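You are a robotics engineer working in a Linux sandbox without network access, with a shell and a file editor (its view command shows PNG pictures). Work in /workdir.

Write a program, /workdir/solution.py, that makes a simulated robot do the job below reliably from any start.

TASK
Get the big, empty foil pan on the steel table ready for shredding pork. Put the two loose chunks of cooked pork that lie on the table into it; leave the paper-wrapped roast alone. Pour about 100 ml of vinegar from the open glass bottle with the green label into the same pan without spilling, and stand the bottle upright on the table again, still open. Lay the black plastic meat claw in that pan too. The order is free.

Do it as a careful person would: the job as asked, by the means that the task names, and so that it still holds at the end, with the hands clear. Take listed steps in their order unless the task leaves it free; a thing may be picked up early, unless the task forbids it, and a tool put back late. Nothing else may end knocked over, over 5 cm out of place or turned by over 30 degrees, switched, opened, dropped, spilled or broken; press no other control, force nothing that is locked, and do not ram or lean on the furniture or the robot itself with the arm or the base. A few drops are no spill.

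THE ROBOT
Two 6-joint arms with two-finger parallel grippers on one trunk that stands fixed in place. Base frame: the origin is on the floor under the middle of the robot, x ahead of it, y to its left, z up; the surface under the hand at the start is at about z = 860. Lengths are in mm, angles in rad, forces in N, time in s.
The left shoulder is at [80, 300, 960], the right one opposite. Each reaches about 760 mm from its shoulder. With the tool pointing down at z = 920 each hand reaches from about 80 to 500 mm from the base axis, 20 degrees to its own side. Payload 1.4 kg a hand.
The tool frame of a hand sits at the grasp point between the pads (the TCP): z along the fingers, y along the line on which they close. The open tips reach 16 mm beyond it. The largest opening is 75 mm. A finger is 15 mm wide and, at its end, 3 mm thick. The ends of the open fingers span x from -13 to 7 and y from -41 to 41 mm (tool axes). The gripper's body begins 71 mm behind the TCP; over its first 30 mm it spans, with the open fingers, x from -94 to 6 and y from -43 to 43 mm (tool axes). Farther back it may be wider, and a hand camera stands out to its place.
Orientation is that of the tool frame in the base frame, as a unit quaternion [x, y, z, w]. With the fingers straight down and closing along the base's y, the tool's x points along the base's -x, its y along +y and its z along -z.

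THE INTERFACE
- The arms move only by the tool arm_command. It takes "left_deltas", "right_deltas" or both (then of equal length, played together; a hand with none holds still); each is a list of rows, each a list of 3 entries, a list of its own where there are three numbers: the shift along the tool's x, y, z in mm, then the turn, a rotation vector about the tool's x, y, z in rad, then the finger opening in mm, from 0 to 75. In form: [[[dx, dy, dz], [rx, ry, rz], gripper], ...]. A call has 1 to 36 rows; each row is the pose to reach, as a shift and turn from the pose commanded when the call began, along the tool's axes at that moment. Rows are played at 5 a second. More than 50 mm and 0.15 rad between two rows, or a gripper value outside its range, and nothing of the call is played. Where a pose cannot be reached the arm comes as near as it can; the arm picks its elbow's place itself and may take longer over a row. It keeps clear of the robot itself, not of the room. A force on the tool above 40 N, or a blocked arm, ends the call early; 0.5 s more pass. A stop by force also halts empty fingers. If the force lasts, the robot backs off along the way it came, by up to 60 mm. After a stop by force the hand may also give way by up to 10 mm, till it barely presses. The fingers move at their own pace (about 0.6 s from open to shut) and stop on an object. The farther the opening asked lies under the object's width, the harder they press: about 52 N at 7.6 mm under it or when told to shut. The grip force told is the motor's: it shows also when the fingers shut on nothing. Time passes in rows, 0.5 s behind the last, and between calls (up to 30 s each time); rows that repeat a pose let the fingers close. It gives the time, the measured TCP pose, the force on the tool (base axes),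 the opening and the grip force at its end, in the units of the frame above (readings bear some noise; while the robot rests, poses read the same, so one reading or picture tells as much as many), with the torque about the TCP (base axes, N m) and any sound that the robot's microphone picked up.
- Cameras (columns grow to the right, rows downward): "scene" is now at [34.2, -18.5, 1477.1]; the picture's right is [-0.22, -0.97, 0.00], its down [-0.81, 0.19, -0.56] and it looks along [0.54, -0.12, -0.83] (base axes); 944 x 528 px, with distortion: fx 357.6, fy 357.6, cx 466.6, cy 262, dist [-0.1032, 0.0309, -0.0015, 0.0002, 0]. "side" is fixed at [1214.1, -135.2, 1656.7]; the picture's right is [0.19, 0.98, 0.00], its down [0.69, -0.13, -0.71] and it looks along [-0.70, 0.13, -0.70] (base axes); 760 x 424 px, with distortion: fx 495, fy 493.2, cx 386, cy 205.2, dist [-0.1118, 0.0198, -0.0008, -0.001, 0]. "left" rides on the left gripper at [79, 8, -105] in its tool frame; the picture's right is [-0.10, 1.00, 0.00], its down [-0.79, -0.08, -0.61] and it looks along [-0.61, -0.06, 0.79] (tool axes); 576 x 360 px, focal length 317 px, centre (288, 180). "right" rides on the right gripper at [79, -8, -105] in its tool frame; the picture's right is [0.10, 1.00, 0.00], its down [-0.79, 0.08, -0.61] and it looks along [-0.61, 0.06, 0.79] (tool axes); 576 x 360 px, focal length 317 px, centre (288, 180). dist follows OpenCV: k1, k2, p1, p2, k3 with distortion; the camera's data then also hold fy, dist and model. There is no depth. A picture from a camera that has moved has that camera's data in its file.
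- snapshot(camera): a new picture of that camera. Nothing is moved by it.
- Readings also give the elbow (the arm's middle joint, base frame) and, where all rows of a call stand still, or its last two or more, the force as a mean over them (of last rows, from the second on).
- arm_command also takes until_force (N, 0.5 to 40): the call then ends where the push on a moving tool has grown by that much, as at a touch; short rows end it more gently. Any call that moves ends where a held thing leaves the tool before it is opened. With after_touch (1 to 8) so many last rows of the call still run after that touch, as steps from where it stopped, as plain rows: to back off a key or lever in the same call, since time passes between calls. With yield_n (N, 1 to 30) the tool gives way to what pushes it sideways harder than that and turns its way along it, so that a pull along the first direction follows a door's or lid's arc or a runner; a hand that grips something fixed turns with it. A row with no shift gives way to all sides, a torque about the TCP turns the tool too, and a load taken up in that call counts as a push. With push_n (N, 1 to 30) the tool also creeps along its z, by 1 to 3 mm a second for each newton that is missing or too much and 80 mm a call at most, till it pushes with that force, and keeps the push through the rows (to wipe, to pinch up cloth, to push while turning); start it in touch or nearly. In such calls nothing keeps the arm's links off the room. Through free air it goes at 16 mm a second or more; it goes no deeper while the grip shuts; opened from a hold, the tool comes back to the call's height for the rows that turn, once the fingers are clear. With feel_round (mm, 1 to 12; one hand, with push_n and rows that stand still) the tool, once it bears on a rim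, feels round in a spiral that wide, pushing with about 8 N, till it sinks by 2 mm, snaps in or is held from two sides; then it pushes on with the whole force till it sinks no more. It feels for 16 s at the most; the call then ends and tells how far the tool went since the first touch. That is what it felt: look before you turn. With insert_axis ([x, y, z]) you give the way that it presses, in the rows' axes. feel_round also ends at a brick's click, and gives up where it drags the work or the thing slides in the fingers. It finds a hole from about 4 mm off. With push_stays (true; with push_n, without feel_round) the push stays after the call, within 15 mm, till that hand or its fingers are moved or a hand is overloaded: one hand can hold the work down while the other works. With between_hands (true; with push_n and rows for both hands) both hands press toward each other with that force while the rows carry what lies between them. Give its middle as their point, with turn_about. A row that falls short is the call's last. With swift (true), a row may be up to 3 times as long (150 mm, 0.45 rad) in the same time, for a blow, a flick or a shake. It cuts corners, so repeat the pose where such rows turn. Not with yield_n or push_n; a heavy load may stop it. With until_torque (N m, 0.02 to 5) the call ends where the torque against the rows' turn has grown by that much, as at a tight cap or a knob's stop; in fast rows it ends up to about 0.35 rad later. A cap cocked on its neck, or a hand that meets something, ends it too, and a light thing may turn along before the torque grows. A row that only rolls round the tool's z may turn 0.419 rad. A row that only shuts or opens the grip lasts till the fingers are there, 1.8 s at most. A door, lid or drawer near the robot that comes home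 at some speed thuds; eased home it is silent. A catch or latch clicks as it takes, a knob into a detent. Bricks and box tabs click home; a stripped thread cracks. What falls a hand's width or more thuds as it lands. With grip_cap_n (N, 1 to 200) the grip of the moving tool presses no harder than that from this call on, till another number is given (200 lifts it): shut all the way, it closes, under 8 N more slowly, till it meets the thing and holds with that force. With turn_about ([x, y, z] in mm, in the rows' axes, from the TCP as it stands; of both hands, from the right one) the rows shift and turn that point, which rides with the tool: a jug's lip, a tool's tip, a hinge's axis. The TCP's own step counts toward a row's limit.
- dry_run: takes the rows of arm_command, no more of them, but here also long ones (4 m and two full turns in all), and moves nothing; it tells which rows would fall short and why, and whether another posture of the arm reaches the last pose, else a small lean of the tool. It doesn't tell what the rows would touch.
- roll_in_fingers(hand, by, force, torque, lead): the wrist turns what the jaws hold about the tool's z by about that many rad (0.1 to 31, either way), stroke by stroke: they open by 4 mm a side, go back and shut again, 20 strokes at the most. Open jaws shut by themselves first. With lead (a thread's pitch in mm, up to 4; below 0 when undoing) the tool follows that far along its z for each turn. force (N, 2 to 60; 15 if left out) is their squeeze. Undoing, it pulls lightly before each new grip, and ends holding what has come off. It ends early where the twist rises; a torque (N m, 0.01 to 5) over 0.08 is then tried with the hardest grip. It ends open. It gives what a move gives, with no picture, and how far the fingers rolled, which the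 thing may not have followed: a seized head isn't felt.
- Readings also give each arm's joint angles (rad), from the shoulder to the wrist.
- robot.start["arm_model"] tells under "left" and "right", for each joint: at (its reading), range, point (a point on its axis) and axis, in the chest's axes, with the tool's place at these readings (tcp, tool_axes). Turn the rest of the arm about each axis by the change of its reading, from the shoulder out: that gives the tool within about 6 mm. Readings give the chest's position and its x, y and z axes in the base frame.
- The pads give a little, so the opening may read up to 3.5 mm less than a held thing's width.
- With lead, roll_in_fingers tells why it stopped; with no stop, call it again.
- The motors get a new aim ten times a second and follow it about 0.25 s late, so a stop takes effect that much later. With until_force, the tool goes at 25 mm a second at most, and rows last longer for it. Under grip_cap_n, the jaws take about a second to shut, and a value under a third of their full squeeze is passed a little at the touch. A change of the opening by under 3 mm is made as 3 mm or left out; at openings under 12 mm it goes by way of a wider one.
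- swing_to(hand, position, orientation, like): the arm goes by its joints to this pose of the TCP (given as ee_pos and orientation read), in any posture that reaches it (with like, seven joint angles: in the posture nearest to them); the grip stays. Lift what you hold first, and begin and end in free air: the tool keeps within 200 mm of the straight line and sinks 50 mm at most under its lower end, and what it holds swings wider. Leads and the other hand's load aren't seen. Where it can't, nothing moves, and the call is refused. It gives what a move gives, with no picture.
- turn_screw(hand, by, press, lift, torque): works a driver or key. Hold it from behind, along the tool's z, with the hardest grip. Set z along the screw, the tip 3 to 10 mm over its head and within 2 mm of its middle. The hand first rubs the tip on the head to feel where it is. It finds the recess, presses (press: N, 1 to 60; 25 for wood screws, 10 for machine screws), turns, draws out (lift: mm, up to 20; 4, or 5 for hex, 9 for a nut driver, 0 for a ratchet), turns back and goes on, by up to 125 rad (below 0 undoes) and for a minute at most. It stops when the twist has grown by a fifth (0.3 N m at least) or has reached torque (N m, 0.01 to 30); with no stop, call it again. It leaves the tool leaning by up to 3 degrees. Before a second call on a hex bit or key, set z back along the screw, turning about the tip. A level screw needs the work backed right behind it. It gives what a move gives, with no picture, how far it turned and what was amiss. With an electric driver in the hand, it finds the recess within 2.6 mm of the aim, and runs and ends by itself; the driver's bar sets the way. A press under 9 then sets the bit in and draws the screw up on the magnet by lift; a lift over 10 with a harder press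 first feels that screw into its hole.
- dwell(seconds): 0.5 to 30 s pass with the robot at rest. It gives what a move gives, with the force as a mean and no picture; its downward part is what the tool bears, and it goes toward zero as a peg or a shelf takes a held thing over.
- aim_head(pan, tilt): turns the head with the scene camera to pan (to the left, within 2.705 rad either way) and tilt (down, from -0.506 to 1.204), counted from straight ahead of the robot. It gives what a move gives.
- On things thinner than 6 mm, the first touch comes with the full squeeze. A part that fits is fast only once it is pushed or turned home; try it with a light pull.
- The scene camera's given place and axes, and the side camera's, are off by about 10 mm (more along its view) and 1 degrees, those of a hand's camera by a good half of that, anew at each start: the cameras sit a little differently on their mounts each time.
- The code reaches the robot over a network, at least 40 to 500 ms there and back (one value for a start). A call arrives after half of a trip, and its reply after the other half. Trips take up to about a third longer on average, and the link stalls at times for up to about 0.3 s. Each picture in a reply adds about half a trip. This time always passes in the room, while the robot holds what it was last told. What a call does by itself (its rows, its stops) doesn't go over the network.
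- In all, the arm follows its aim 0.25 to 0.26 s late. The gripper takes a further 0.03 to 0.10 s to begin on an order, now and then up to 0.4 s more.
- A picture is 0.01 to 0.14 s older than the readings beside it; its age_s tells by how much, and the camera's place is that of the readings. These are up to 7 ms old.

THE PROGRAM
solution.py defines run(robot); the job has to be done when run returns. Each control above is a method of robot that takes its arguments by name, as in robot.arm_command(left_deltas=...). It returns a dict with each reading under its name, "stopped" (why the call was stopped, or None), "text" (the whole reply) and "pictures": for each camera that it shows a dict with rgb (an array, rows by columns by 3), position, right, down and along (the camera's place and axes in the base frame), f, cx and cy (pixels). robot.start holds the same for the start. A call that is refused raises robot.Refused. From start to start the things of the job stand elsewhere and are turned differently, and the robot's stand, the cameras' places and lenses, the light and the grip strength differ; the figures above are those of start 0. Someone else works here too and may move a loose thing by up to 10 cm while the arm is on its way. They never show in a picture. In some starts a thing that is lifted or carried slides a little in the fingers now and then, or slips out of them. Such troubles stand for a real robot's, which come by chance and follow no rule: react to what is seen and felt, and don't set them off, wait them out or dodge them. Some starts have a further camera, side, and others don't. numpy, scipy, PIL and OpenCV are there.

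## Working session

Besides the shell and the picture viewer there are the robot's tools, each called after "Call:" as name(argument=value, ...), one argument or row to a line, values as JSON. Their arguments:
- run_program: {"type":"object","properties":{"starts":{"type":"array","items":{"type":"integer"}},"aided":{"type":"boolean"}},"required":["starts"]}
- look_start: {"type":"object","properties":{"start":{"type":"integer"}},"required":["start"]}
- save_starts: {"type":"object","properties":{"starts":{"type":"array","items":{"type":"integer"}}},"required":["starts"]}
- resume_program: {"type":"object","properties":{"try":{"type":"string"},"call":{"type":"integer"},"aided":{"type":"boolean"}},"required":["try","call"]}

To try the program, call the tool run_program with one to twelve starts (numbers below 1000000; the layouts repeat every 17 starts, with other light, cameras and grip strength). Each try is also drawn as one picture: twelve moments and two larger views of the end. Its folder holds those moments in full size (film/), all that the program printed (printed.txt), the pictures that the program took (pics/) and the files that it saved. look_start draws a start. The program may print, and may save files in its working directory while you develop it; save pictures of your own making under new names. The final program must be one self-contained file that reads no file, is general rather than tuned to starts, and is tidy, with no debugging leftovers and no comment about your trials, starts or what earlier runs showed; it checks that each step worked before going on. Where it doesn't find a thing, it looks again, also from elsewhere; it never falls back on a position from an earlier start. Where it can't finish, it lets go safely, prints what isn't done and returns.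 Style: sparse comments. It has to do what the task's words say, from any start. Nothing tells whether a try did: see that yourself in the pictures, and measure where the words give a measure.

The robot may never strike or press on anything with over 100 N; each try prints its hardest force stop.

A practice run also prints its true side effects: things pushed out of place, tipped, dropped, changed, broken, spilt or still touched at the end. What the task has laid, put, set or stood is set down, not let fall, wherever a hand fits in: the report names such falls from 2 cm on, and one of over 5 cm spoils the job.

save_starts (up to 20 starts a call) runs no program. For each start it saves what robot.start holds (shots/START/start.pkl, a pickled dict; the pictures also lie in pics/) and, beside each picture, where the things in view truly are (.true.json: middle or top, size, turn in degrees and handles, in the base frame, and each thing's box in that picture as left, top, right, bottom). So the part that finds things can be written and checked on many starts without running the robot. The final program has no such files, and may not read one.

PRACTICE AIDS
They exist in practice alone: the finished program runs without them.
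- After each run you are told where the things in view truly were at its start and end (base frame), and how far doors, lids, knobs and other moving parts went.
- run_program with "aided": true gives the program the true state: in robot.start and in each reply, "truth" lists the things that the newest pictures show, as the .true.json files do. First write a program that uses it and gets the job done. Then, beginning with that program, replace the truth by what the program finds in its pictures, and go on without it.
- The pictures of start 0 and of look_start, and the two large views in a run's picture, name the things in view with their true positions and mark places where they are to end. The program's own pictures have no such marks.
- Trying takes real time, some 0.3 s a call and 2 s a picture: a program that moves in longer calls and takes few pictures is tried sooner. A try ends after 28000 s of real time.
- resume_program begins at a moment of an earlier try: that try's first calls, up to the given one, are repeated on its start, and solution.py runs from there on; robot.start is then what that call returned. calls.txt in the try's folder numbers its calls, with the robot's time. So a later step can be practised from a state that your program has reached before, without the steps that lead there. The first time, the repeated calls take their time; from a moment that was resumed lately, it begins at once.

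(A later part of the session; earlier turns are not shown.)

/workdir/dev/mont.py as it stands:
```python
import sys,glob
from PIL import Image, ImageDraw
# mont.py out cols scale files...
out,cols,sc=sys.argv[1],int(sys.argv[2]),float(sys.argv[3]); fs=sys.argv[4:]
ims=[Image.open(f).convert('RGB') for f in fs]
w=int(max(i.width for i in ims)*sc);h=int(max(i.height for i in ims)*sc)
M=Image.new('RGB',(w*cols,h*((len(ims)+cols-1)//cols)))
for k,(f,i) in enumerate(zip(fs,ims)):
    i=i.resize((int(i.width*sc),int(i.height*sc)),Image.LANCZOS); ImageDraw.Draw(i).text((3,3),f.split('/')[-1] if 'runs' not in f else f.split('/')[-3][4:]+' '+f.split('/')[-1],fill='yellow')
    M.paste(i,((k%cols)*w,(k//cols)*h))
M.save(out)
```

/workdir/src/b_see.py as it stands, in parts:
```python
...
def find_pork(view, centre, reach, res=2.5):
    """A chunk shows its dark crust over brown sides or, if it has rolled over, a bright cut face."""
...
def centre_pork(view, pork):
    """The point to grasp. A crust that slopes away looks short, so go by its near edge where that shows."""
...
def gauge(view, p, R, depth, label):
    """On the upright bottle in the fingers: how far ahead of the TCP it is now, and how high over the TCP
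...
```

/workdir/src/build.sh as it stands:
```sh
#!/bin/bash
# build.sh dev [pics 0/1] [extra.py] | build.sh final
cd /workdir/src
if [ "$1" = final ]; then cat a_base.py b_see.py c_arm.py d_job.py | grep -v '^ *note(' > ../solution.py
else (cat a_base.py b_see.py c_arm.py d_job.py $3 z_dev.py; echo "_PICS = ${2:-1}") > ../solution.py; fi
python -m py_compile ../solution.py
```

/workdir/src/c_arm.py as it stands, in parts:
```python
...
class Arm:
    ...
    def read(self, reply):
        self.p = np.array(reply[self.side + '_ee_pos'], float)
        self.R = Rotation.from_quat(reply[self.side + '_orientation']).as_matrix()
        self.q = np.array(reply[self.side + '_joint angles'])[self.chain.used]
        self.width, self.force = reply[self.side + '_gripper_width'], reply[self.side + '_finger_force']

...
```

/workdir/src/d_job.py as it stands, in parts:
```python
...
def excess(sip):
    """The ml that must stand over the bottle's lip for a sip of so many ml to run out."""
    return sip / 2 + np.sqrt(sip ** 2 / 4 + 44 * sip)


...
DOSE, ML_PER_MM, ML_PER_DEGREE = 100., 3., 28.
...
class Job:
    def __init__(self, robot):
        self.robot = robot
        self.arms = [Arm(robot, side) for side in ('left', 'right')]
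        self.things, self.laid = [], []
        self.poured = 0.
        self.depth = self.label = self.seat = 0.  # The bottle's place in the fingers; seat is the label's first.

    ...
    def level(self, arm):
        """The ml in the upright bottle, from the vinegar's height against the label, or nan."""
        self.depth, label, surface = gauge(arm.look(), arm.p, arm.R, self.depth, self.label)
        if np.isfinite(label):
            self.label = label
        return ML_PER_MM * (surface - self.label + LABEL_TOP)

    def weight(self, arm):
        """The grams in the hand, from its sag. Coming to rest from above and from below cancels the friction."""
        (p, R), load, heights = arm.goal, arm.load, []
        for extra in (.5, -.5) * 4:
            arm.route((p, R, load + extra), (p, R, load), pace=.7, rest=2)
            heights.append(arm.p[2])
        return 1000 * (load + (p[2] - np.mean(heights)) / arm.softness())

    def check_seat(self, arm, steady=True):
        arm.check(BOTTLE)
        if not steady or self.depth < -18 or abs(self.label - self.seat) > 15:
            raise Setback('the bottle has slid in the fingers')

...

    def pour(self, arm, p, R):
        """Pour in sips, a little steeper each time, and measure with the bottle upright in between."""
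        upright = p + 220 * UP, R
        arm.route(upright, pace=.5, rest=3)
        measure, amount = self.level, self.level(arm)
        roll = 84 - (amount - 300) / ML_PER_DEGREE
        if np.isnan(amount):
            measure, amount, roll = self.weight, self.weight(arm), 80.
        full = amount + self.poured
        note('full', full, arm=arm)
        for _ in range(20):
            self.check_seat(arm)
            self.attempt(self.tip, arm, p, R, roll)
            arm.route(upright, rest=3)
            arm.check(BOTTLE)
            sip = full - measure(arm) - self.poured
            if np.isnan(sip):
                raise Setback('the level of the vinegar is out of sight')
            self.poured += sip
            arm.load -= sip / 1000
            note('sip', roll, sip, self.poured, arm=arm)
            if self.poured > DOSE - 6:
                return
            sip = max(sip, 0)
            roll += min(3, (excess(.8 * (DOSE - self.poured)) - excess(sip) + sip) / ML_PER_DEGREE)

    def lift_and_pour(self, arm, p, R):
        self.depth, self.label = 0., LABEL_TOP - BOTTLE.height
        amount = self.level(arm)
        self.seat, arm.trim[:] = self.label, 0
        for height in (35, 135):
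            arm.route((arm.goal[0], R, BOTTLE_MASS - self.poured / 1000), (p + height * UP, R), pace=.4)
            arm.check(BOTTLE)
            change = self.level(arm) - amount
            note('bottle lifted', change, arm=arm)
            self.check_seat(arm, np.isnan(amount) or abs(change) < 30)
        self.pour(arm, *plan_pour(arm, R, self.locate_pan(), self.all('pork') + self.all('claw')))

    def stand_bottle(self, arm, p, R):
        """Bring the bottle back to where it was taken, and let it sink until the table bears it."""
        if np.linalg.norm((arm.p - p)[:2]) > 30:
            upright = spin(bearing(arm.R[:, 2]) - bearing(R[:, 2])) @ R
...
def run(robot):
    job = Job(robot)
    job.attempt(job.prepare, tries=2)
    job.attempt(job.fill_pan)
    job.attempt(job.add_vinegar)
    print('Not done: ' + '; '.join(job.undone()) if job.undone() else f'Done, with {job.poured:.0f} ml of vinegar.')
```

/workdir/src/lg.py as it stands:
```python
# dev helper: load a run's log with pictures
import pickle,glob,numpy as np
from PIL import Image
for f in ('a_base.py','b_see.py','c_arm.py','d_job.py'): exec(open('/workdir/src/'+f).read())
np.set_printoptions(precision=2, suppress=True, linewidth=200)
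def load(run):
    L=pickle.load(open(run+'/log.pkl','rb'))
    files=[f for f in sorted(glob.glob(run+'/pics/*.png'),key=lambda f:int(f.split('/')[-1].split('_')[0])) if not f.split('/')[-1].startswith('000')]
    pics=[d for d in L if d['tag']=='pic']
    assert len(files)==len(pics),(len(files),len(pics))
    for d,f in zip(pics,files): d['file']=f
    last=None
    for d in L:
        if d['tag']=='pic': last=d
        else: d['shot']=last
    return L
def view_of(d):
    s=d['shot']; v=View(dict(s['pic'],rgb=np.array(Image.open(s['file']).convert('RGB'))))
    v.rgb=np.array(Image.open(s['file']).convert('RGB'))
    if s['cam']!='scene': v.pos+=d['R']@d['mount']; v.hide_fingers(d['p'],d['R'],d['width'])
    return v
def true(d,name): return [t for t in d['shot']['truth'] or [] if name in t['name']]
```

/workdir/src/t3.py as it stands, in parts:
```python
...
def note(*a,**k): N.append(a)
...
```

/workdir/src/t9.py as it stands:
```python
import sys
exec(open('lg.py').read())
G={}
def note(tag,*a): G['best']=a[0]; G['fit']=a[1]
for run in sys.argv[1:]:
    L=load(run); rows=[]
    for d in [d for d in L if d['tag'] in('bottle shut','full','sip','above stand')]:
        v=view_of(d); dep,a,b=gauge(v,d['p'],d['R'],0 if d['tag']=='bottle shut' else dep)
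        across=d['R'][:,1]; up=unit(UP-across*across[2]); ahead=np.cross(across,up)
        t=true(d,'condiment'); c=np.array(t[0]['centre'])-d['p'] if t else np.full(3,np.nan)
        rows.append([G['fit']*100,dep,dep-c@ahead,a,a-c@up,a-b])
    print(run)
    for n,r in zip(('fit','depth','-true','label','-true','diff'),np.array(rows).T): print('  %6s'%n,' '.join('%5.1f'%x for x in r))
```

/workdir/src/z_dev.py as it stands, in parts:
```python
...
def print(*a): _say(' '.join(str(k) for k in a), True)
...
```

```bash
cd /workdir/src && python - <<'EOF'
def sub(s,a,b):
    assert s.count(a)==1,(s.count(a),a)
    return s.replace(a,b)
s=open('d_job.py').read()
a=s.index('    def pour(self'); b=s.index('    def lift_and_pour(')
print(s[a:b])
t=open('t9.py').read()
t=sub(t,"dep,a,b=gauge(v,d['p'],d['R'],0 if d['tag']=='bottle shut' else dep)","dep,a,b=gauge(v,d['p'],d['R'],*((0,22) if d['tag']=='bottle shut' else (dep,a if np.isfinite(a) else 22)))")
t=sub(t,"('bottle shut','full'","('bottle shut','bottle lifted','full'")
open('t9.py','w').write(t)
EOF
cat > t20.py <<'EOF'
exec(open('lg.py').read())
import sys,os
from collections import defaultdict
G=defaultdict(list); bad=[]
for r in sorted(glob.glob('../runs/01[457]_*')):
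    L=load(r); seen=set()
    for d in L:
        if d['tag'] in ('survey','truth') and d['shot'] and d['shot']['cam']=='scene' and d['shot']['n'] not in seen and d['shot']['pic']['along'][1]**2<.01:
            seen.add(d['shot']['n']); fs=[f for f in find_pork(view_of(d),(570,0),(250,600))]; ts=true(d,'pork')
            used=set()
            for t in ts:
                m=[(f.score,i) for i,f in enumerate(fs) if np.linalg.norm(f.at[:2]-t['centre'][:2])<55]
                sc=max(m)[0] if m else 0; used|={max(m)[1]} if m else set()
                G['head',t['size'][0],t['tilt']>30].append(sc)
                if sc<.3: bad.append((r[8:],d['n'],t['centre'],t['tilt'],round(sc,2)))
            G['head false'].append(max([0]+[f.score for i,f in enumerate(fs) if i not in used]))
        elif d['tag'] in('spot','look'):
            th=d['a'][0 if d['tag']=='spot' else 1]
            if th[0]!='pork' or not true(d,'pork'): continue
            v=view_of(d); fs=[centre_pork(v,f) for f in find_pork(v,th[1][:2],60,1.25)]
            t=min(true(d,'pork'),key=lambda t:np.linalg.norm(t['centre'][:2]-th[1][:2]))
            f=min(fs,key=lambda f:np.linalg.norm(f.at-th[1]),default=None)
            if f is None: bad.append((r[8:],d['n'],'hand none')); continue
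            G['hand',t['size'][0],round(t['tilt']/80),d['p'][2]>970].append(np.r_[f.at[:2]-t['centre'][:2],f.score*100])
for k in sorted(G,key=str):
    A=np.array(G[k]); print(k,len(A),np.percentile(A,[0,10,50,90,100],axis=0).T.round(2 if A.ndim==1 else 0).tolist())
print(bad)
EOF
python t20.py > /tmp/a1 & python t9.py ../runs/015_start9 ../runs/015_start12 ../runs/014_start12 ../runs/015_start0; wait; cat /tmp/a1
```

```text
    def pour(self, arm, p, R):
        """Pour in sips, a little steeper each time, and measure with the bottle upright in between."""
        upright = p + 220 * UP, R
        arm.route(upright, pace=.5, rest=3)
        measure, amount = self.level, self.level(arm)
        roll = 84 - (amount - 300) / ML_PER_DEGREE
        if np.isnan(amount):
            measure, amount, roll = self.weight, self.weight(arm), 80.
        full = amount + self.poured
        note('full', full, arm=arm)
        for _ in range(20):
            self.check_seat(arm)
            self.attempt(self.tip, arm, p, R, roll)
            arm.route(upright, rest=3)
            arm.check(BOTTLE)
            sip = full - measure(arm) - self.poured
            if np.isnan(sip):
                raise Setback('the level of the vinegar is out of sight')
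            self.poured += sip
            arm.load -= sip / 1000
            note('sip', roll, sip, self.poured, arm=arm)
            if self.poured > DOSE - 6:
                return
            sip = max(sip, 0)
            roll += min(3, (excess(.8 * (DOSE - self.poured)) - excess(sip) + sip) / ML_PER_DEGREE)


../runs/015_start9
     fit  60.5  20.1  20.5  45.7  46.0  50.1  41.3  42.0  53.7  50.1  42.5  45.0  45.6  44.5  52.3  42.8  49.4  40.3
   depth   3.6   1.4   0.2  -5.1  -4.7  -5.2  -0.9  -0.6  -0.2   2.3   4.8   4.7   4.5   4.9   2.6   7.1   8.2   1.2
   -true   3.5   7.2  16.3  -4.7  -3.1  -5.1  -2.9  -2.1  -2.2   0.6   2.9   2.5   3.3   3.5   1.2   2.3   4.6  -5.3
   label  21.8 -25.2  18.2  19.5  19.5  18.8  18.2  18.8  18.8  20.2  22.5  22.5  22.5  22.8  18.5  19.0  19.8   9.0
   -true  11.1  18.3 104.9   4.9   8.9   7.8   6.4   9.9  10.2  13.9  16.5  16.3  16.7  16.7  14.6  15.2  15.4   8.0
    diff  26.0  29.2   nan  24.8  24.8  24.8  25.0  25.2  25.0  25.8  26.5  26.5  26.5  33.0  46.5  56.2  60.5  56.0
../runs/015_start12
     fit  54.8  59.8  57.4  62.2  59.8  63.4  61.8  62.8  59.3  60.6  54.6  45.3
   depth   2.0   1.2   2.2   0.3   0.1   0.2  -0.6  -1.9  -1.8  -1.8  -1.1  -0.2
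   -true   4.5   3.2   3.0   7.5   6.7   7.3   7.2   7.4   6.7   7.3   7.9   3.9
   label  22.2  21.0  21.8  20.5  20.8   nan  20.5  18.8  18.2  18.5  17.2  19.0
   -true  15.2  17.8  17.7  18.3  19.4   nan  19.3  19.1  18.1  18.5  18.4  17.7
    diff  10.5  10.5  11.2  10.2  10.8   nan  10.8  20.2  28.8  38.0  44.5  46.0
../runs/014_start12
     fit  54.2  46.2  47.1  61.6  66.8  69.4  70.1  64.1  65.5  66.6  55.5  58.8  44.2
   depth  -9.0  -6.7  -8.0 -10.6  -9.0  -9.5 -10.1 -10.4 -12.9 -13.2 -19.2 -25.2 -24.8
   -true   4.7   3.7   5.4   3.2   8.0   7.4   7.8   7.7   9.1   8.7   7.2   5.8   0.5
   label  20.0  21.2  20.8  19.2  19.8  19.2  19.2   nan  18.5  17.2  14.0   8.5   9.5
   -true  15.1  16.0  16.4  18.0  19.1  20.3  20.3   nan  22.0  20.2  18.8  16.8  14.8
    diff  10.5  10.2  10.8  10.8  10.8  10.5  10.8   nan  17.5  25.5  40.2  40.8  40.5
../runs/015_start0
     fit  58.9  61.6  65.1  54.5  55.6  54.9  54.9  54.6  45.6  46.9  45.1  31.5  33.4  37.3  39.3
   depth   0.4   0.5   0.3   0.6   0.2  -0.2  -0.7  -0.2  -3.2  -3.3  -1.6   0.7   1.1   2.0   3.5
   -true   0.3   1.1   1.3   1.3   0.9  -0.3  -0.7   0.3  -3.4  -2.9  -1.9  -1.4  -1.0  -0.3   0.4
   label  22.8  22.8  21.5  21.8  21.5  21.5  21.0  21.5  19.0  18.8  17.5  11.2  11.2  12.5  13.0
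   -true  12.8  15.5  15.3  15.0  16.2  16.2  15.2  16.4  13.6  12.8  13.8  12.5  12.9  14.5  13.1
    diff  26.0  26.0  25.8  26.0  25.8  26.0  25.5  36.5  50.0  57.0  57.5  56.5  56.5  57.8  58.2
('hand', 55.0, 0, np.False_) 22 [[-1.0, -0.0, 3.0, 6.0, 9.0], [-8.0, -6.0, -2.0, -0.0, -0.0], [42.0, 43.0, 50.0, 54.0, 55.0]]
('hand', 55.0, 0, np.True_) 11 [[-3.0, -2.0, 5.0, 9.0, 11.0], [-10.0, -8.0, -1.0, -0.0, 0.0], [44.0, 44.0, 45.0, 46.0, 46.0]]
('hand', 55.0, 1, np.False_) 10 [[1.0, 1.0, 3.0, 7.0, 8.0], [-10.0, -9.0, -0.0, 2.0, 2.0], [35.0, 35.0, 44.0, 51.0, 54.0]]
('hand', 55.0, 1, np.True_) 5 [[1.0, 1.0, 5.0, 8.0, 9.0], [-8.0, -7.0, 1.0, 6.0, 8.0], [43.0, 44.0, 50.0, 53.0, 55.0]]
('hand', 55.0, 2, np.False_) 2 [[-8.0, -8.0, -8.0, -8.0, -8.0], [-1.0, -1.0, 0.0, 1.0, 1.0], [49.0, 49.0, 49.0, 49.0, 49.0]]
('hand', 55.0, 2, np.True_) 1 [[-8.0, -8.0, -8.0, -8.0, -8.0], [0.0, 0.0, 0.0, 0.0, 0.0], [56.0, 56.0, 56.0, 56.0, 56.0]]
('hand', 65.0, 0, np.False_) 27 [[-61.0, -16.0, -13.0, -8.0, -8.0], [-12.0, -7.0, -2.0, 1.0, 2.0], [24.0, 25.0, 32.0, 39.0, 41.0]]
('hand', 65.0, 0, np.True_) 13 [[-18.0, -17.0, -8.0, -2.0, -0.0], [-5.0, -5.0, -1.0, 2.0, 3.0], [26.0, 27.0, 28.0, 33.0, 36.0]]
('hand', 65.0, 1, np.False_) 4 [[7.0, 8.0, 16.0, 23.0, 24.0], [6.0, 7.0, 12.0, 17.0, 17.0], [25.0, 25.0, 26.0, 28.0, 28.0]]
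('hand', 65.0, 1, np.True_) 2 [[9.0, 10.0, 15.0, 20.0, 21.0], [7.0, 7.0, 10.0, 12.0, 12.0], [29.0, 29.0, 30.0, 31.0, 31.0]]
('hand', 65.0, 2, np.False_) 4 [[-20.0, -20.0, -14.0, -9.0, -9.0], [-12.0, -11.0, -7.0, -2.0, -2.0], [36.0, 36.0, 40.0, 43.0, 44.0]]
('hand', 65.0, 2, np.True_) 2 [[-18.0, -16.0, -11.0, -5.0, -4.0], [-6.0, -6.0, -6.0, -5.0, -5.0], [45.0, 45.0, 45.0, 46.0, 46.0]]
('head', 55.0, False) 58 [0.37, 0.38, 0.43, 0.48, 0.49]
('head', 55.0, True) 20 [0.33, 0.34, 0.43, 0.53, 0.63]
('head', 65.0, False) 66 [0.29, 0.29, 0.38, 0.42, 0.44]
('head', 65.0, True) 12 [0.34, 0.35, 0.38, 0.43, 0.43]
head false 78 [0.0, 0.0, 0.0, 0.23, 0.33]
[('014_start9', 74, [568.0, 23.0, 889.0], 0, 0.29), ('014_start9', 110, [568.0, 23.0, 889.0], 0, 0.29), ('014_start9', 146, [568.0, 23.0, 889.0], 0, 0.29), ('014_start9', 178, [568.0, 23.0, 889.0], 0, 0.29), ('014_start9', 201, [568.0, 23.0, 889.0], 0, 0.29), ('014_start9', 208, [568.0, 23.0, 889.0], 0, 0.29), ('014_start9', 236, [568.0, 23.0, 889.0], 0, 0.29), ('014_start9', 275, [568.0, 23.0, 889.0], 0, 0.29), ('014_start9', 312, [568.0, 23.0, 889.0], 0, 0.29), ('014_start9', 394, [568.0, 23.0, 889.0], 0, 0.29), ('017_start12', 51, 'hand none')]
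```

```bash
cd /workdir/src && python - <<'EOF'
def sub(s,a,b):
    assert s.count(a)==1,(s.count(a),a)
    return s.replace(a,b)
s=open('d_job.py').read()
s=sub(s,'''        measure, amount = self.level, self.level(arm)
        roll = 84 - (amount - 300) / ML_PER_DEGREE
        if np.isnan(amount):
            measure, amount, roll = self.weight, self.weight(arm), 80.
        full = amount + self.poured
        note('full', full, arm=arm)
        for _ in range(20):
            self.check_seat(arm)
''','''        amount = self.level(arm)
        if np.isnan(amount):
            measure, full, roll = self.weight, self.weight(arm) + self.poured, 80.
        else:
            self.full = self.full or amount + self.poured
            measure, full, roll = self.level, self.full, 84 - (amount - 300) / ML_PER_DEGREE
            self.poured = full - amount
        note('full', full, arm=arm)
        for _ in range(20):
            if self.poured > DOSE - 6:
                return
            self.check_seat(arm)
''')
s=sub(s,'''            if self.poured > DOSE - 6:
                return
            sip = max(sip, 0)
''','''            sip = max(sip, 0)
''')
s=sub(s,"excess(.8 * (DOSE - self.poured))","excess(.8 * max(DOSE - self.poured, 0))")
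s=sub(s,"        self.poured = 0.\n","        self.full = self.poured = 0.\n")
open('d_job.py','w').write(s)
EOF
grep sip ../runs/015_start0/notes.txt | cut -c1-60; grep sip ../runs/015_start13/notes.txt | cut -c1-60;  grep sip ../runs/015_start12/notes.txt | cut -c1-60; ./build.sh dev 1
```

```text
#159 t251 sip 84.107 0.000 0.000 | p[ 583.7    4.2 1069.7] e
#164 t266 sip 87.107 0.000 0.000 | p[ 584.     3.7 1070.7] e
#169 t281 sip 90.107 -1.500 -1.500 | p[ 583.     4.6 1069.2]
#174 t296 sip 93.107 33.000 31.500 | p[ 584.8    3.3 1073.9]
#179 t312 sip 95.200 40.500 72.000 | p[ 584.3    3.9 1072.6]
#184 t327 sip 95.842 21.000 93.000 | p[ 585.3    3.3 1072. ]
#189 t343 sip 95.738 0.750 93.750 | p[ 582.9    3.9 1070.3] 
#194 t358 sip 96.172 -3.000 90.750 | p[ 583.8    4.8 1069.2]
#199 t374 sip 96.962 0.750 91.500 | p[ 584.     4.5 1068.6] 
#204 t390 sip 97.521 3.750 95.250 | p[ 584.     3.1 1070. ] 
#142 t243 sip 84.027 0.000 0.000 | p[ 434.6   79.4 1072.2] e
#147 t259 sip 87.027 0.750 0.750 | p[ 434.3   79.1 1074.5] e
#152 t275 sip 90.027 0.000 0.750 | p[ 434.1   79.3 1074.9] e
#157 t291 sip 93.027 13.500 14.250 | p[ 434.8   78.7 1076.5]
#162 t308 sip 95.903 56.250 70.500 | p[ 435.    78.7 1078.8]
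#167 t324 sip 96.513 24.000 94.500 | p[ 434.4   79.2 1075.8]
#155 t220 sip 82.420 0.750 0.750 | p[ 440.2  -74.6 1072.5] e
#160 t234 sip 85.420 0.750 1.500 | p[ 438.3  -74.1 1072.4] e
#165 t248 sip 88.420 -0.750 0.750 | p[ 439.1  -74.8 1071.7] 
#170 t263 sip 91.420 29.250 30.000 | p[ 439.3  -74.2 1073.2]
#175 t278 sip 93.594 25.500 55.500 | p[ 438.3  -74.5 1075.7]
#180 t293 sip 94.955 27.750 83.250 | p[ 439.   -75.1 1074.8]
#185 t308 sip 95.246 18.750 102.000 | p[ 438.3  -73.9 1074. 
```

Call:
run_program(
  starts=[0,12,9,1,2,3],
  aided=true,
)

```text
start 0: the program ran to its end; ended at 327 s after 183 calls; force stops 0; side effects: none; picture: runs/018_start0/film.png
truly, at the start (base frame, mm): piece of pork middle [436.0, -260.0, 885.0], turned 0.0 degrees; big foil pan middle [630.0, -10.0, 900.0], turned 0.0 degrees; piece of pork middle [432.0, -380.0, 887.0], turned 0.0 degrees; condiment bottle middle [550.0, 280.0, 976.0], turned 0.0 degrees; carving table top [800.0, 250.0, 860.0], turned 0.0 degrees; meat claw middle [632.0, -266.0, 871.0], turned 8.0 degrees; lid middle [420.0, 250.0, 869.0], turned 0.0 degrees; middle table drawer middle [511.0, 250.0, 719.0], slid to 0.0 (shut 0.0, open 380.0); right table drawer middle [511.0, -440.0, 719.0], slid to 0.0 (shut 0.0, open 380.0); kitchen scale tare button middle [614.0, -525.0, 879.0], slid to -0.0 (shut 0.0, open 2.0); kitchen scale middle [700.0, -470.0, 869.0], turned -90.0 degrees
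truly, at the end (base frame, mm): piece of pork middle [488.0, -44.0, 889.0], turned 5.0 degrees; big foil pan middle [625.0, -10.0, 900.0], turned 0.0 degrees; piece of pork middle [482.0, 41.0, 891.0], turned 93.0 degrees; condiment bottle middle [551.0, 278.0, 977.0], turned -3.0 degrees; carving table top [800.0, 250.0, 860.0], turned 0.0 degrees; meat claw middle [619.0, -19.0, 875.0], turned 6.0 degrees; lid middle [420.0, 250.0, 869.0], turned 0.0 degrees; right table drawer middle [511.0, -440.0, 719.0], slid to 0.0 (shut 0.0, open 380.0); kitchen scale tare button middle [614.0, -525.0, 879.0], slid to -0.0 (shut 0.0, open 2.0)
truly, parts that move: middle table drawer slides from 0 (shut) to 380 (open) mm: 0 at the start, 0 to 0 on the way, 0 at the end; right table drawer slides from 0 (shut) to 380 (open) mm: 0 at the start, 0 to 0 on the way, 0 at the end; kitchen scale tare button slides from 0 (shut) to 2 (open) mm: -0 at the start, -0 to -0 on the way, -0 at the end
Done, with 98 ml of vinegar.

start 12: the program ran to its end; ended at 307 s after 184 calls; force stops 0; side effects: none; picture: runs/018_start12/film.png
truly, at the start (base frame, mm): piece of pork middle [436.0, -360.0, 885.0], turned 0.0 degrees; big foil pan middle [630.0, -110.0, 900.0], turned 0.0 degrees; piece of pork middle [432.0, -480.0, 887.0], turned 0.0 degrees; condiment bottle middle [550.0, 180.0, 976.0], turned 0.0 degrees; carving table top [800.0, 150.0, 860.0], turned 0.0 degrees; meat claw middle [632.0, -366.0, 871.0], turned 8.0 degrees; lid middle [420.0, 150.0, 869.0], turned 0.0 degrees; middle table drawer middle [511.0, 150.0, 719.0], slid to 0.0 (shut 0.0, open 380.0); right table drawer middle [511.0, -540.0, 719.0], slid to 0.0 (shut 0.0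, open 380.0)
truly, at the end (base frame, mm): piece of pork middle [503.0, -159.0, 889.0], turned 9.0 degrees; big foil pan middle [626.0, -110.0, 900.0], turned 0.0 degrees; piece of pork middle [482.0, -77.0, 891.0], turned 100.0 degrees; condiment bottle middle [550.0, 182.0, 977.0], turned 8.0 degrees; carving table top [800.0, 150.0, 860.0], turned 0.0 degrees; meat claw middle [633.0, -133.0, 875.0], turned 6.0 degrees; lid middle [420.0, 150.0, 869.0], turned 0.0 degrees; right table drawer middle [511.0, -540.0, 719.0], slid to 0.0 (shut 0.0, open 380.0)
truly, parts that move: middle table drawer slides from 0 (shut) to 380 (open) mm: 0 at the start, 0 to 0 on the way, 0 at the end; right table drawer slides from 0 (shut) to 380 (open) mm: 0 at the start, 0 to 0 on the way, 0 at the end; kitchen scale tare button slides from 0 (shut) to 2 (open) mm: -0 at the start, -0 to -0 on the way, -0 at the end
Done, with 103 ml of vinegar.

start 9: the program ran to its end; ended at 694 s after 389 calls; force stops 0; side effects: none; picture: runs/018_start9/film.png
truly, at the start (base frame, mm): piece of pork middle [436.0, -160.0, 885.0], turned 0.0 degrees; big foil pan middle [630.0, 90.0, 900.0], turned 0.0 degrees; piece of pork middle [432.0, -280.0, 887.0], turned 0.0 degrees; condiment bottle middle [550.0, 380.0, 976.0], turned 0.0 degrees; carving table top [800.0, 350.0, 860.0], turned 0.0 degrees; meat claw middle [632.0, -166.0, 871.0], turned 8.0 degrees; lid middle [420.0, 350.0, 869.0], turned 0.0 degrees; middle table drawer middle [511.0, 350.0, 719.0], slid to 0.0 (shut 0.0, open 380.0); right table drawer middle [511.0, -340.0, 719.0], slid to 0.0 (shut 0.0, open 380.0); kitchen scale tare button middle [614.0, -425.0, 879.0], slid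 to -0.0 (shut 0.0, open 2.0); kitchen scale middle [700.0, -370.0, 869.0], turned -90.0 degrees
truly, at the end (base frame, mm): piece of pork middle [501.0, 56.0, 889.0], turned 2.0 degrees; big foil pan middle [632.0, 92.0, 900.0], turned 0.0 degrees; piece of pork middle [485.0, 145.0, 891.0], turned 4.0 degrees; condiment bottle middle [600.0, 335.0, 976.0], turned 6.0 degrees; carving table top [800.0, 350.0, 860.0], turned 0.0 degrees; meat claw middle [648.0, 120.0, 875.0], turned 24.0 degrees; lid middle [420.0, 350.0, 869.0], turned 0.0 degrees; kitchen scale tare button middle [614.0, -425.0, 879.0], slid to -0.0 (shut 0.0, open 2.0)
truly, parts that move: middle table drawer slides from 0 (shut) to 380 (open) mm: 0 at the start, 0 to 0 on the way, 0 at the end; right table drawer slides from 0 (shut) to 380 (open) mm: 0 at the start, 0 to 0 on the way, 0 at the end; kitchen scale tare button slides from 0 (shut) to 2 (open) mm: -0 at the start, -0 to -0 on the way, -0 at the end
Setback: the bottle has slid in the fingers
Setback: the bottle has slid in the fingers
Setback: stopped in row 10 (left hand): the held thing left the tool; the commanded pose is now the measured one
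Done, with 95 ml of vinegar.

start 1: the program ran to its end; ended at 398 s after 189 calls; force stops 0; side effects: none; picture: runs/018_start1/film.png
truly, at the start (base frame, mm): piece of pork middle [436.0, -260.0, 885.0], turned 0.0 degrees; big foil pan middle [630.0, -10.0, 900.0], turned 0.0 degrees; piece of pork middle [432.0, -380.0, 887.0], turned 0.0 degrees; condiment bottle middle [550.0, 280.0, 976.0], turned 0.0 degrees; carving table top [800.0, 250.0, 860.0], turned 0.0 degrees; meat claw middle [632.0, -266.0, 871.0], turned 8.0 degrees; lid middle [420.0, 250.0, 869.0], turned 0.0 degrees; middle table drawer middle [511.0, 250.0, 719.0], slid to 0.0 (shut 0.0, open 380.0); right table drawer middle [511.0, -440.0, 719.0], slid to 0.0 (shut 0.0, open 380.0); kitchen scale tare button middle [614.0, -525.0, 879.0], slid to -0.0 (shut 0.0, open 2.0); kitchen scale middle [700.0, -470.0, 869.0], turned -90.0 degrees
truly, at the end (base frame, mm): piece of pork middle [490.0, -52.0, 889.0], turned 4.0 degrees; big foil pan middle [629.0, -10.0, 900.0], turned 0.0 degrees; piece of pork middle [472.0, 44.0, 891.0], turned 95.0 degrees; condiment bottle middle [542.0, 290.0, 977.0], turned -5.0 degrees; carving table top [800.0, 250.0, 860.0], turned 0.0 degrees; meat claw middle [616.0, -14.0, 875.0], turned 10.0 degrees; lid middle [420.0, 250.0, 869.0], turned 0.0 degrees; right table drawer middle [511.0, -440.0, 719.0], slid to 0.0 (shut 0.0, open 380.0); kitchen scale tare button middle [614.0, -525.0, 879.0], slid to -0.0 (shut 0.0, open 2.0)
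truly, parts that move: middle table drawer slides from 0 (shut) to 380 (open) mm: 0 at the start, 0 to 0 on the way, 0 at the end; right table drawer slides from 0 (shut) to 380 (open) mm: 0 at the start, 0 to 0 on the way, 0 at the end; kitchen scale tare button slides from 0 (shut) to 2 (open) mm: -0 at the start, -0 to -0 on the way, -0 at the end
Done, with 100 ml of vinegar.

start 2: the program ran to its end; ended at 310 s after 189 calls; force stops 0; side effects: none; picture: runs/018_start2/film.png
truly, at the start (base frame, mm): piece of pork middle [436.0, -260.0, 885.0], turned 0.0 degrees; big foil pan middle [630.0, -10.0, 900.0], turned 0.0 degrees; piece of pork middle [432.0, -380.0, 887.0], turned 0.0 degrees; condiment bottle middle [550.0, 280.0, 976.0], turned 0.0 degrees; carving table top [800.0, 250.0, 860.0], turned 0.0 degrees; meat claw middle [632.0, -266.0, 871.0], turned 8.0 degrees; lid middle [420.0, 250.0, 869.0], turned 0.0 degrees; middle table drawer middle [511.0, 250.0, 719.0], slid to 0.0 (shut 0.0, open 380.0); right table drawer middle [511.0, -440.0, 719.0], slid to 0.0 (shut 0.0, open 380.0); kitchen scale middle [700.0, -470.0, 869.0], turned -90.0 degrees
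truly, at the end (base frame, mm): piece of pork middle [476.0, -54.0, 889.0], turned 3.0 degrees; big foil pan middle [629.0, -10.0, 900.0], turned 0.0 degrees; piece of pork middle [465.0, 35.0, 891.0], turned 94.0 degrees; condiment bottle middle [549.0, 279.0, 976.0], turned 0.0 degrees; carving table top [800.0, 250.0, 860.0], turned 0.0 degrees; meat claw middle [611.0, -14.0, 875.0], turned 7.0 degrees; lid middle [420.0, 250.0, 869.0], turned 0.0 degrees; right table drawer middle [511.0, -440.0, 719.0], slid to 0.0 (shut 0.0, open 380.0); kitchen scale tare button middle [614.0, -525.0, 879.0], slid to -0.0 (shut 0.0, open 2.0)
truly, parts that move: middle table drawer slides from 0 (shut) to 380 (open) mm: 0 at the start, 0 to 0 on the way, 0 at the end; right table drawer slides from 0 (shut) to 380 (open) mm: 0 at the start, 0 to 0 on the way, 0 at the end; kitchen scale tare button slides from 0 (shut) to 2 (open) mm: -0 at the start, -0 to -0 on the way, -0 at the end
Done, with 107 ml of vinegar.

start 3: the program ran to its end; ended at 319 s after 197 calls; force stops 0; side effects: none; picture: runs/018_start3/film.png
truly, at the start (base frame, mm): piece of pork middle [436.0, -260.0, 885.0], turned 0.0 degrees; big foil pan middle [630.0, -10.0, 900.0], turned 0.0 degrees; piece of pork middle [432.0, -380.0, 887.0], turned 0.0 degrees; condiment bottle middle [550.0, 280.0, 976.0], turned 0.0 degrees; carving table top [800.0, 250.0, 860.0], turned 0.0 degrees; meat claw middle [632.0, -266.0, 871.0], turned 8.0 degrees; lid middle [420.0, 250.0, 869.0], turned 0.0 degrees; middle table drawer middle [511.0, 250.0, 719.0], slid to 0.0 (shut 0.0, open 380.0); right table drawer middle [511.0, -440.0, 719.0], slid to 0.0 (shut 0.0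, open 380.0); kitchen scale tare button middle [614.0, -525.0, 879.0], slid to -0.0 (shut 0.0, open 2.0); kitchen scale middle [700.0, -470.0, 869.0], turned -90.0 degrees
truly, at the end (base frame, mm): piece of pork middle [436.0, -260.0, 885.0], turned 0.0 degrees; big foil pan middle [630.0, -10.0, 900.0], turned 0.0 degrees; piece of pork middle [432.0, -380.0, 887.0], turned 0.0 degrees; condiment bottle middle [552.0, 278.0, 976.0], turned -1.0 degrees; carving table top [800.0, 250.0, 860.0], turned 0.0 degrees; meat claw middle [632.0, -266.0, 871.0], turned 8.0 degrees; lid middle [420.0, 250.0, 869.0], turned 0.0 degrees; kitchen scale tare button middle [614.0, -525.0, 879.0], slid to -0.0 (shut 0.0, open 2.0); right table drawer middle [511.0, -440.0, 719.0], slid to 0.0 (shut 0.0, open 380.0)
truly, parts that move: middle table drawer slides from 0 (shut) to 380 (open) mm: 0 at the start, 0 to 0 on the way, 0 at the end; right table drawer slides from 0 (shut) to 380 (open) mm: 0 at the start, 0 to 0 on the way, 0 at the end; kitchen scale tare button slides from 0 (shut) to 2 (open) mm: -0 at the start, -0 to -0 on the way, -0 at the end
Setback: the claw is not where it was
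Setback: the claw is not where it was
Setback: the claw is not where it was
Setback: the claw is not where it was
Setback: the claw is not where it was
Setback: the claw is not where it was
Setback: the claw is not where it was
Setback: the claw is not where it was
Setback: the claw is not where it was
Setback: the claw is not where it was
Not done: both chunks of pork in the pan; the claw in the pan
```

```bash
cd /workdir/runs && sed -n 1,24p 018_start3/notes.txt | cut -c1-220; echo; grep -v gauge 018_start9/notes.txt | grep -E 'bottle shut|lifted|Setback|sip|full|sink|stood|let go|survey' | sed -n 8,90p | cut -c1-200; cd ../src; python - <<'EOF'
exec(open('lg.py').read())
import subprocess
L=load('../runs/018_start3')
fs=[d['shot']['file'] for d in L if d['tag']=='spot'][:6]
subprocess.run(['python','../dev/mont.py','/tmp/m.png','3','0.85']+fs)
EOF
```

```text
#8 t11 survey [pan(633,-16 y-1 s0.63) pork(435,-392 y6 s0.43) pork(418,-265 y6 s0.39) claw(573,-273 y6 s0.41) bottle(558,282 y0 s0.75)]
#8 t11 plans [[14.000 claw] [15.100 pork] [15.400 pork]]
#8 t11 place 10.400 [claw(489,-26 y12 s0.41)]
#8 t11 pick claw(573,-273 y6 s0.41)
#11 t18 spot claw(573,-273 y6 s0.41) [claw(574,-263 y8 s0.31)] | p[ 559.  -249.9  986.2] e[2.1 1.4 0.2] r[-0.1  0.   0.1] w44.0 f0 load0.000
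#16 t22 spot claw(574,-263 y8 s0.31) [] | p[ 558.1 -264.3  917.6] e[-1.6 -0.  -3.4] r[0.2 0.6 0.1] w44.0 f0 load0.000
Setback: the claw is not where it was
#20 t28 survey [pan(633,-16 y-0 s0.63) pork(435,-392 y6 s0.43) pork(418,-265 y6 s0.38) claw(573,-273 y6 s0.42) bottle(558,282 y0 s0.74)]
#20 t28 plans [[14.000 claw] [15.200 pork] [15.500 pork]]
#20 t28 place 10.394 [claw(489,-27 y11 s0.42)]
#20 t28 pick claw(573,-273 y6 s0.42)
#23 t34 spot claw(573,-273 y6 s0.42) [claw(573,-263 y8 s0.30)] | p[ 556.8 -251.1  986.6] e[-0.1  0.2  0.6] r[-0.  -0.1  0.1] w44.0 f0 load0.000
#28 t38 spot claw(573,-263 y8 s0.30) [] | p[ 558.3 -264.5  917.7] e[-0.1 -0.2 -3.3] r[0.1 0.3 0.2] w44.0 f0 load0.000
Setback: the claw is not where it was
#32 t44 survey [pan(633,-16 y-0 s0.63) pork(435,-392 y6 s0.43) pork(418,-265 y6 s0.38) claw(573,-273 y6 s0.41) bottle(558,282 y0 s0.74)]
#32 t44 plans [[14.000 claw] [15.200 pork] [15.500 pork]]
#32 t44 place 10.393 [claw(489,-28 y11 s0.41)]
#32 t44 pick claw(573,-273 y6 s0.41)
#34 t50 spot claw(573,-273 y6 s0.41) [claw(573,-263 y8 s0.31)] | p[ 554.9 -252.5  988.8] e[-2.  -1.2  2.8] r[-0.3 -0.3  0.2] w44.0 f0 load0.000
#39 t54 spot claw(573,-263 y8 s0.31) [] | p[ 559.1 -264.5  919.7] e[ 0.7 -0.2 -1.3] r[0.1 0.1 0.2] w44.0 f0 load0.000
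Setback: the claw is not where it was
#43 t60 survey [pan(633,-16 y-0 s0.63) pork(435,-392 y6 s0.43) pork(418,-265 y6 s0.39) claw(573,-273 y6 s0.41) bottle(558,282 y0 s0.75)]
#43 t60 plans [[14.000 claw] [15.100 pork] [15.500 pork]]
#43 t60 place 10.391 [claw(489,-27 y11 s0.41)]

#130 t179 bottle shut  | p[551.1 378.8 971.4] e[2.1 0.8 4.2] r[ 0.2 -0.5 -0.1] w64.3 f60 load0.000
#133 t182 bottle lifted -0.750 | p[552.4 378.4 995.6] e[  1.3  -0.4 -10.8] r[-0.4  0.6 -0.3] w64.3 f60 load0.630
#135 t186 bottle lifted -1.500 | p[ 552.8  379.7 1096.9] e[ 1.7  0.9 -9.5] r[-0.4  0.9 -0.1] w64.3 f60 load0.630
#139 t195 full 294.750 | p[ 595.6   22.2 1084.5] e[0.  1.9 4.5] r[-0.1 -0.7  0.1] w63.4 f56 load0.630
#144 t209 sip 84.188 -7.500 -7.500 | p[ 598.8   21.7 1068.4] e[  3.2   1.4 -11.6] r[0.2 1.  0.2] w63.4 f56 load0.637
#149 t223 sip 87.188 -0.750 -8.250 | p[ 599.8   20.7 1070.1] e[ 4.2  0.4 -9.9] r[0.2 0.8 0.3] w63.4 f55 load0.638
#154 t237 sip 90.188 0.750 -7.500 | p[ 598.8   22.  1069.5] e[  3.2   1.7 -10.5] r[0.  1.  0.4] w63.4 f56 load0.637
#159 t252 sip 93.188 -0.750 -8.250 | p[ 600.6   21.3 1069.4] e[  5.    1.  -10.6] r[0.1 0.7 0.1] w63.4 f55 load0.638
Setback: the bottle has slid in the fingers
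#166 t266 sink  | p[553.  379.8 985.9] e[ 1.9  1.  -1.8] r[ 0.1 -0.3  0.1] w63.4 f55 load0.000
#168 t266 stood  | p[552.6 379.3 986.1] e[ 1.5  0.5 -1.6] r[ 0.3 -0.3 -0.3] w63.4 f55 load0.000
#170 t269 let go  | p[552.9 378.6 986.3] e[ 1.8 -0.2 -1.4] r[ 0.3 -0.5 -0.2] w74.9 f0 load0.000
#176 t280 survey [pan(643,107 y-1 s0.73) pork(512,162 y-6 s0.47) pork(502,70 y-6 s0.33) pork(462,152 y0 s0.25) claw(606,120 y18 s0.37) bottle(582,378 y0 s0.74)]
#201 t307 bottle shut  | p[566.3 363.2 962.8] e[ 0.9 -0.5 -2.6] r[-0.1  0.3  0.3] w63.6 f60 load0.000
#204 t310 bottle lifted -1.500 | p[565.3 362.6 988.5] e[-1.  -0.6 -9.3] r[-0.2  0.5 -0. ] w63.6 f60 load0.638
#206 t313 bottle lifted -1.500 | p[ 568.6  362.9 1087.4] e[  2.3  -0.3 -10.4] r[-0.3  0.7 -0.1] w63.6 f60 load0.638
#210 t322 full 294.750 | p[ 594.3   21.3 1085.1] e[-1.2  0.9  5.1] r[-0.1 -0.7  0.2] w63.6 f60 load0.638
#215 t336 sip 83.973 0.000 -6.000 | p[ 600.5   21.5 1070. ] e[  5.    1.1 -10. ] r[0.  1.  0.3] w63.6 f60 load0.638
#220 t350 sip 86.973 0.000 -6.000 | p[ 598.9   20.4 1070.4] e[ 3.4  0.  -9.6] r[0.1 0.7 0.3] w63.4 f60 load0.638
#225 t364 sip 89.973 -1.500 -7.500 | p[ 598.1   21.5 1067.6] e[  2.6   1.1 -12.4] r[0.3 1.3 0. ] w63.4 f60 load0.640
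#230 t379 sip 92.973 14.250 6.750 | p[ 599.1   21.3 1072.1] e[ 3.6  0.9 -7.9] r[0.1 0.8 0.2] w63.4 f60 load0.625
#235 t394 sip 95.973 37.500 44.250 | p[ 600.1   20.4 1074.3] e[ 4.6  0.  -5.7] r[-0.  0.  0.] w63.4 f60 load0.588
Setback: the bottle has slid in the fingers
#242 t407 sink  | p[567.7 363.8 984.1] e[ 1.4  0.6 -1.1] r[ 0.4 -0.7  0.1] w63.4 f60 load0.000
#243 t407 stood  | p[567.7 363.8 984.1] e[ 1.4  0.6 -1.1] r[ 0.4 -0.7  0.1] w63.4 f60 load0.000
#245 t409 let go  | p[567.8 363.5 984.3] e[ 1.5  0.3 -0.9] r[ 0.6 -0.8  0.1] w74.9 f0 load0.000
#251 t420 survey [pan(643,108 y-1 s0.72) pork(512,162 y-6 s0.47) pork(502,70 y-6 s0.33) pork(462,152 y0 s0.25) claw(606,120 y18 s0.37) bottle(600,357 y0 s0.73)]
#272 t443 bottle shut  | p[583.6 344.9 968.1] e[2.3 1.  2.3] r[ 0.3 -0.3  0.3] w63.8 f60 load0.000
Setback: stopped in row 10 (left hand): the held thing left the tool; the commanded pose is now the measured one
#275 t449 sink  | p[ 585.5  345.6 1038.6] e[1.9 0.7 1.4] r[ 0.4 -1.2 -0.2] w38.9 f54 load0.000
#277 t450 stood  | p[ 585.1  345.3 1038.8] e[1.5 0.4 1.6] r[ 0.4 -0.8 -0.1] w38.9 f53 load0.000
#279 t452 let go  | p[ 582.5  344.7 1038.2] e[-1.1 -0.2  1. ] r[-0.   0.8 -0.1] w74.9 f0 load0.000
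#285 t464 survey [pan(644,108 y-0 s0.72) pork(512,162 y-6 s0.47) pork(502,70 y-6 s0.33) pork(462,152 y0 s0.25) claw(606,120 y18 s0.37) bottle(594,363 y0 s0.77)]
#308 t489 bottle shut  | p[581.  349.5 967.4] e[3.9 1.2 2. ] r[ 0.4 -0.5  0.2] w64.3 f60 load0.000
#311 t492 bottle lifted 0.000 | p[580.5 349.  994.6] e[-0.5 -0.5 -7.8] r[-0.4  0.3 -0.2] w64.3 f60 load0.586
#313 t496 bottle lifted 0.750 | p[ 582.5  349.  1094.2] e[ 1.5 -0.5 -8.2] r[-0.4  0.3 -0.1] w64.3 f60 load0.586
#317 t504 full 294.750 | p[ 594.5   23.4 1086.3] e[-2.   2.1  6.3] r[-0.3 -1.1  0.1] w63.4 f54 load0.586
#322 t518 sip 86.143 2.250 57.000 | p[ 601.3   21.6 1071.1] e[ 4.8  0.3 -8.9] r[0.2 0.6 0.3] w63.4 f55 load0.584
#327 t532 sip 87.959 -1.500 55.500 | p[ 600.4   21.3 1070.8] e[ 3.9 -0.  -9.2] r[ 0.1  0.5 -0. ] w63.4 f54 load0.585
#332 t547 sip 90.144 3.000 58.500 | p[ 600.3   22.7 1072.2] e[ 3.8  1.4 -7.8] r[-0.   0.6  0.2] w63.4 f54 load0.582
#337 t561 sip 91.865 -12.000 46.500 | p[ 601.    23.2 1071.3] e[ 4.5  1.9 -8.7] r[0.  1.  0.2] w63.4 f54 load0.594
#342 t576 sip 94.358 9.750 56.250 | p[ 600.    22.4 1071.6] e[ 3.5  1.1 -8.4] r[0.  0.5 0.2] w63.4 f54 load0.584
#347 t591 sip 95.931 0.750 57.000 | p[ 599.5   22.5 1071.6] e[ 3.   1.2 -8.4] r[-0.   0.9  0.4] w63.4 f55 load0.583
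#352 t606 sip 97.873 0.000 57.000 | p[ 599.2   21.5 1070.3] e[ 2.7  0.2 -9.7] r[0.3 1.2 0.1] w63.4 f54 load0.583
#357 t621 sip 100.006 11.250 68.250 | p[ 600.4   22.3 1073.2] e[ 3.9  1.  -6.8] r[0.1 0.7 0.3] w63.4 f55 load0.572
#362 t636 sip 101.118 2.250 70.500 | p[ 599.    22.8 1068.8] e[  2.5   1.5 -11.2] r[0.4 1.2 0.3] w63.4 f55 load0.570
#367 t651 sip 102.448 23.250 93.750 | p[ 601.4   22.  1075. ] e[ 4.9  0.7 -5. ] r[-0.   0.4  0.2] w63.4 f55 load0.547
#372 t666 sip 102.274 1.500 95.250 | p[ 599.9   21.7 1072. ] e[ 3.4  0.4 -8. ] r[0.  0.9 0.1] w63.4 f55 load0.545
#379 t680 sink  | p[582.8 349.8 987.3] e[ 1.8  0.3 -1.5] r[ 0.2 -1.2 -0.1] w63.4 f54 load0.000
#381 t681 stood  | p[582.  350.4 987.2] e[ 1.   0.9 -1.6] r[ 0.3 -0.6 -0.2] w63.4 f54 load0.000
#383 t683 let go  | p[582.1 349.9 987.6] e[ 1.1  0.4 -1.2] r[ 0.3 -0.8 -0.3] w74.9 f0 load0.000
#389 t694 survey [pan(643,108 y-1 s0.69) pork(512,162 y-6 s0.47) pork(502,70 y-6 s0.33) pork(462,152 y0 s0.25) claw(606,120 y18 s0.37) bottle(618,345 y0 s0.75)]
```

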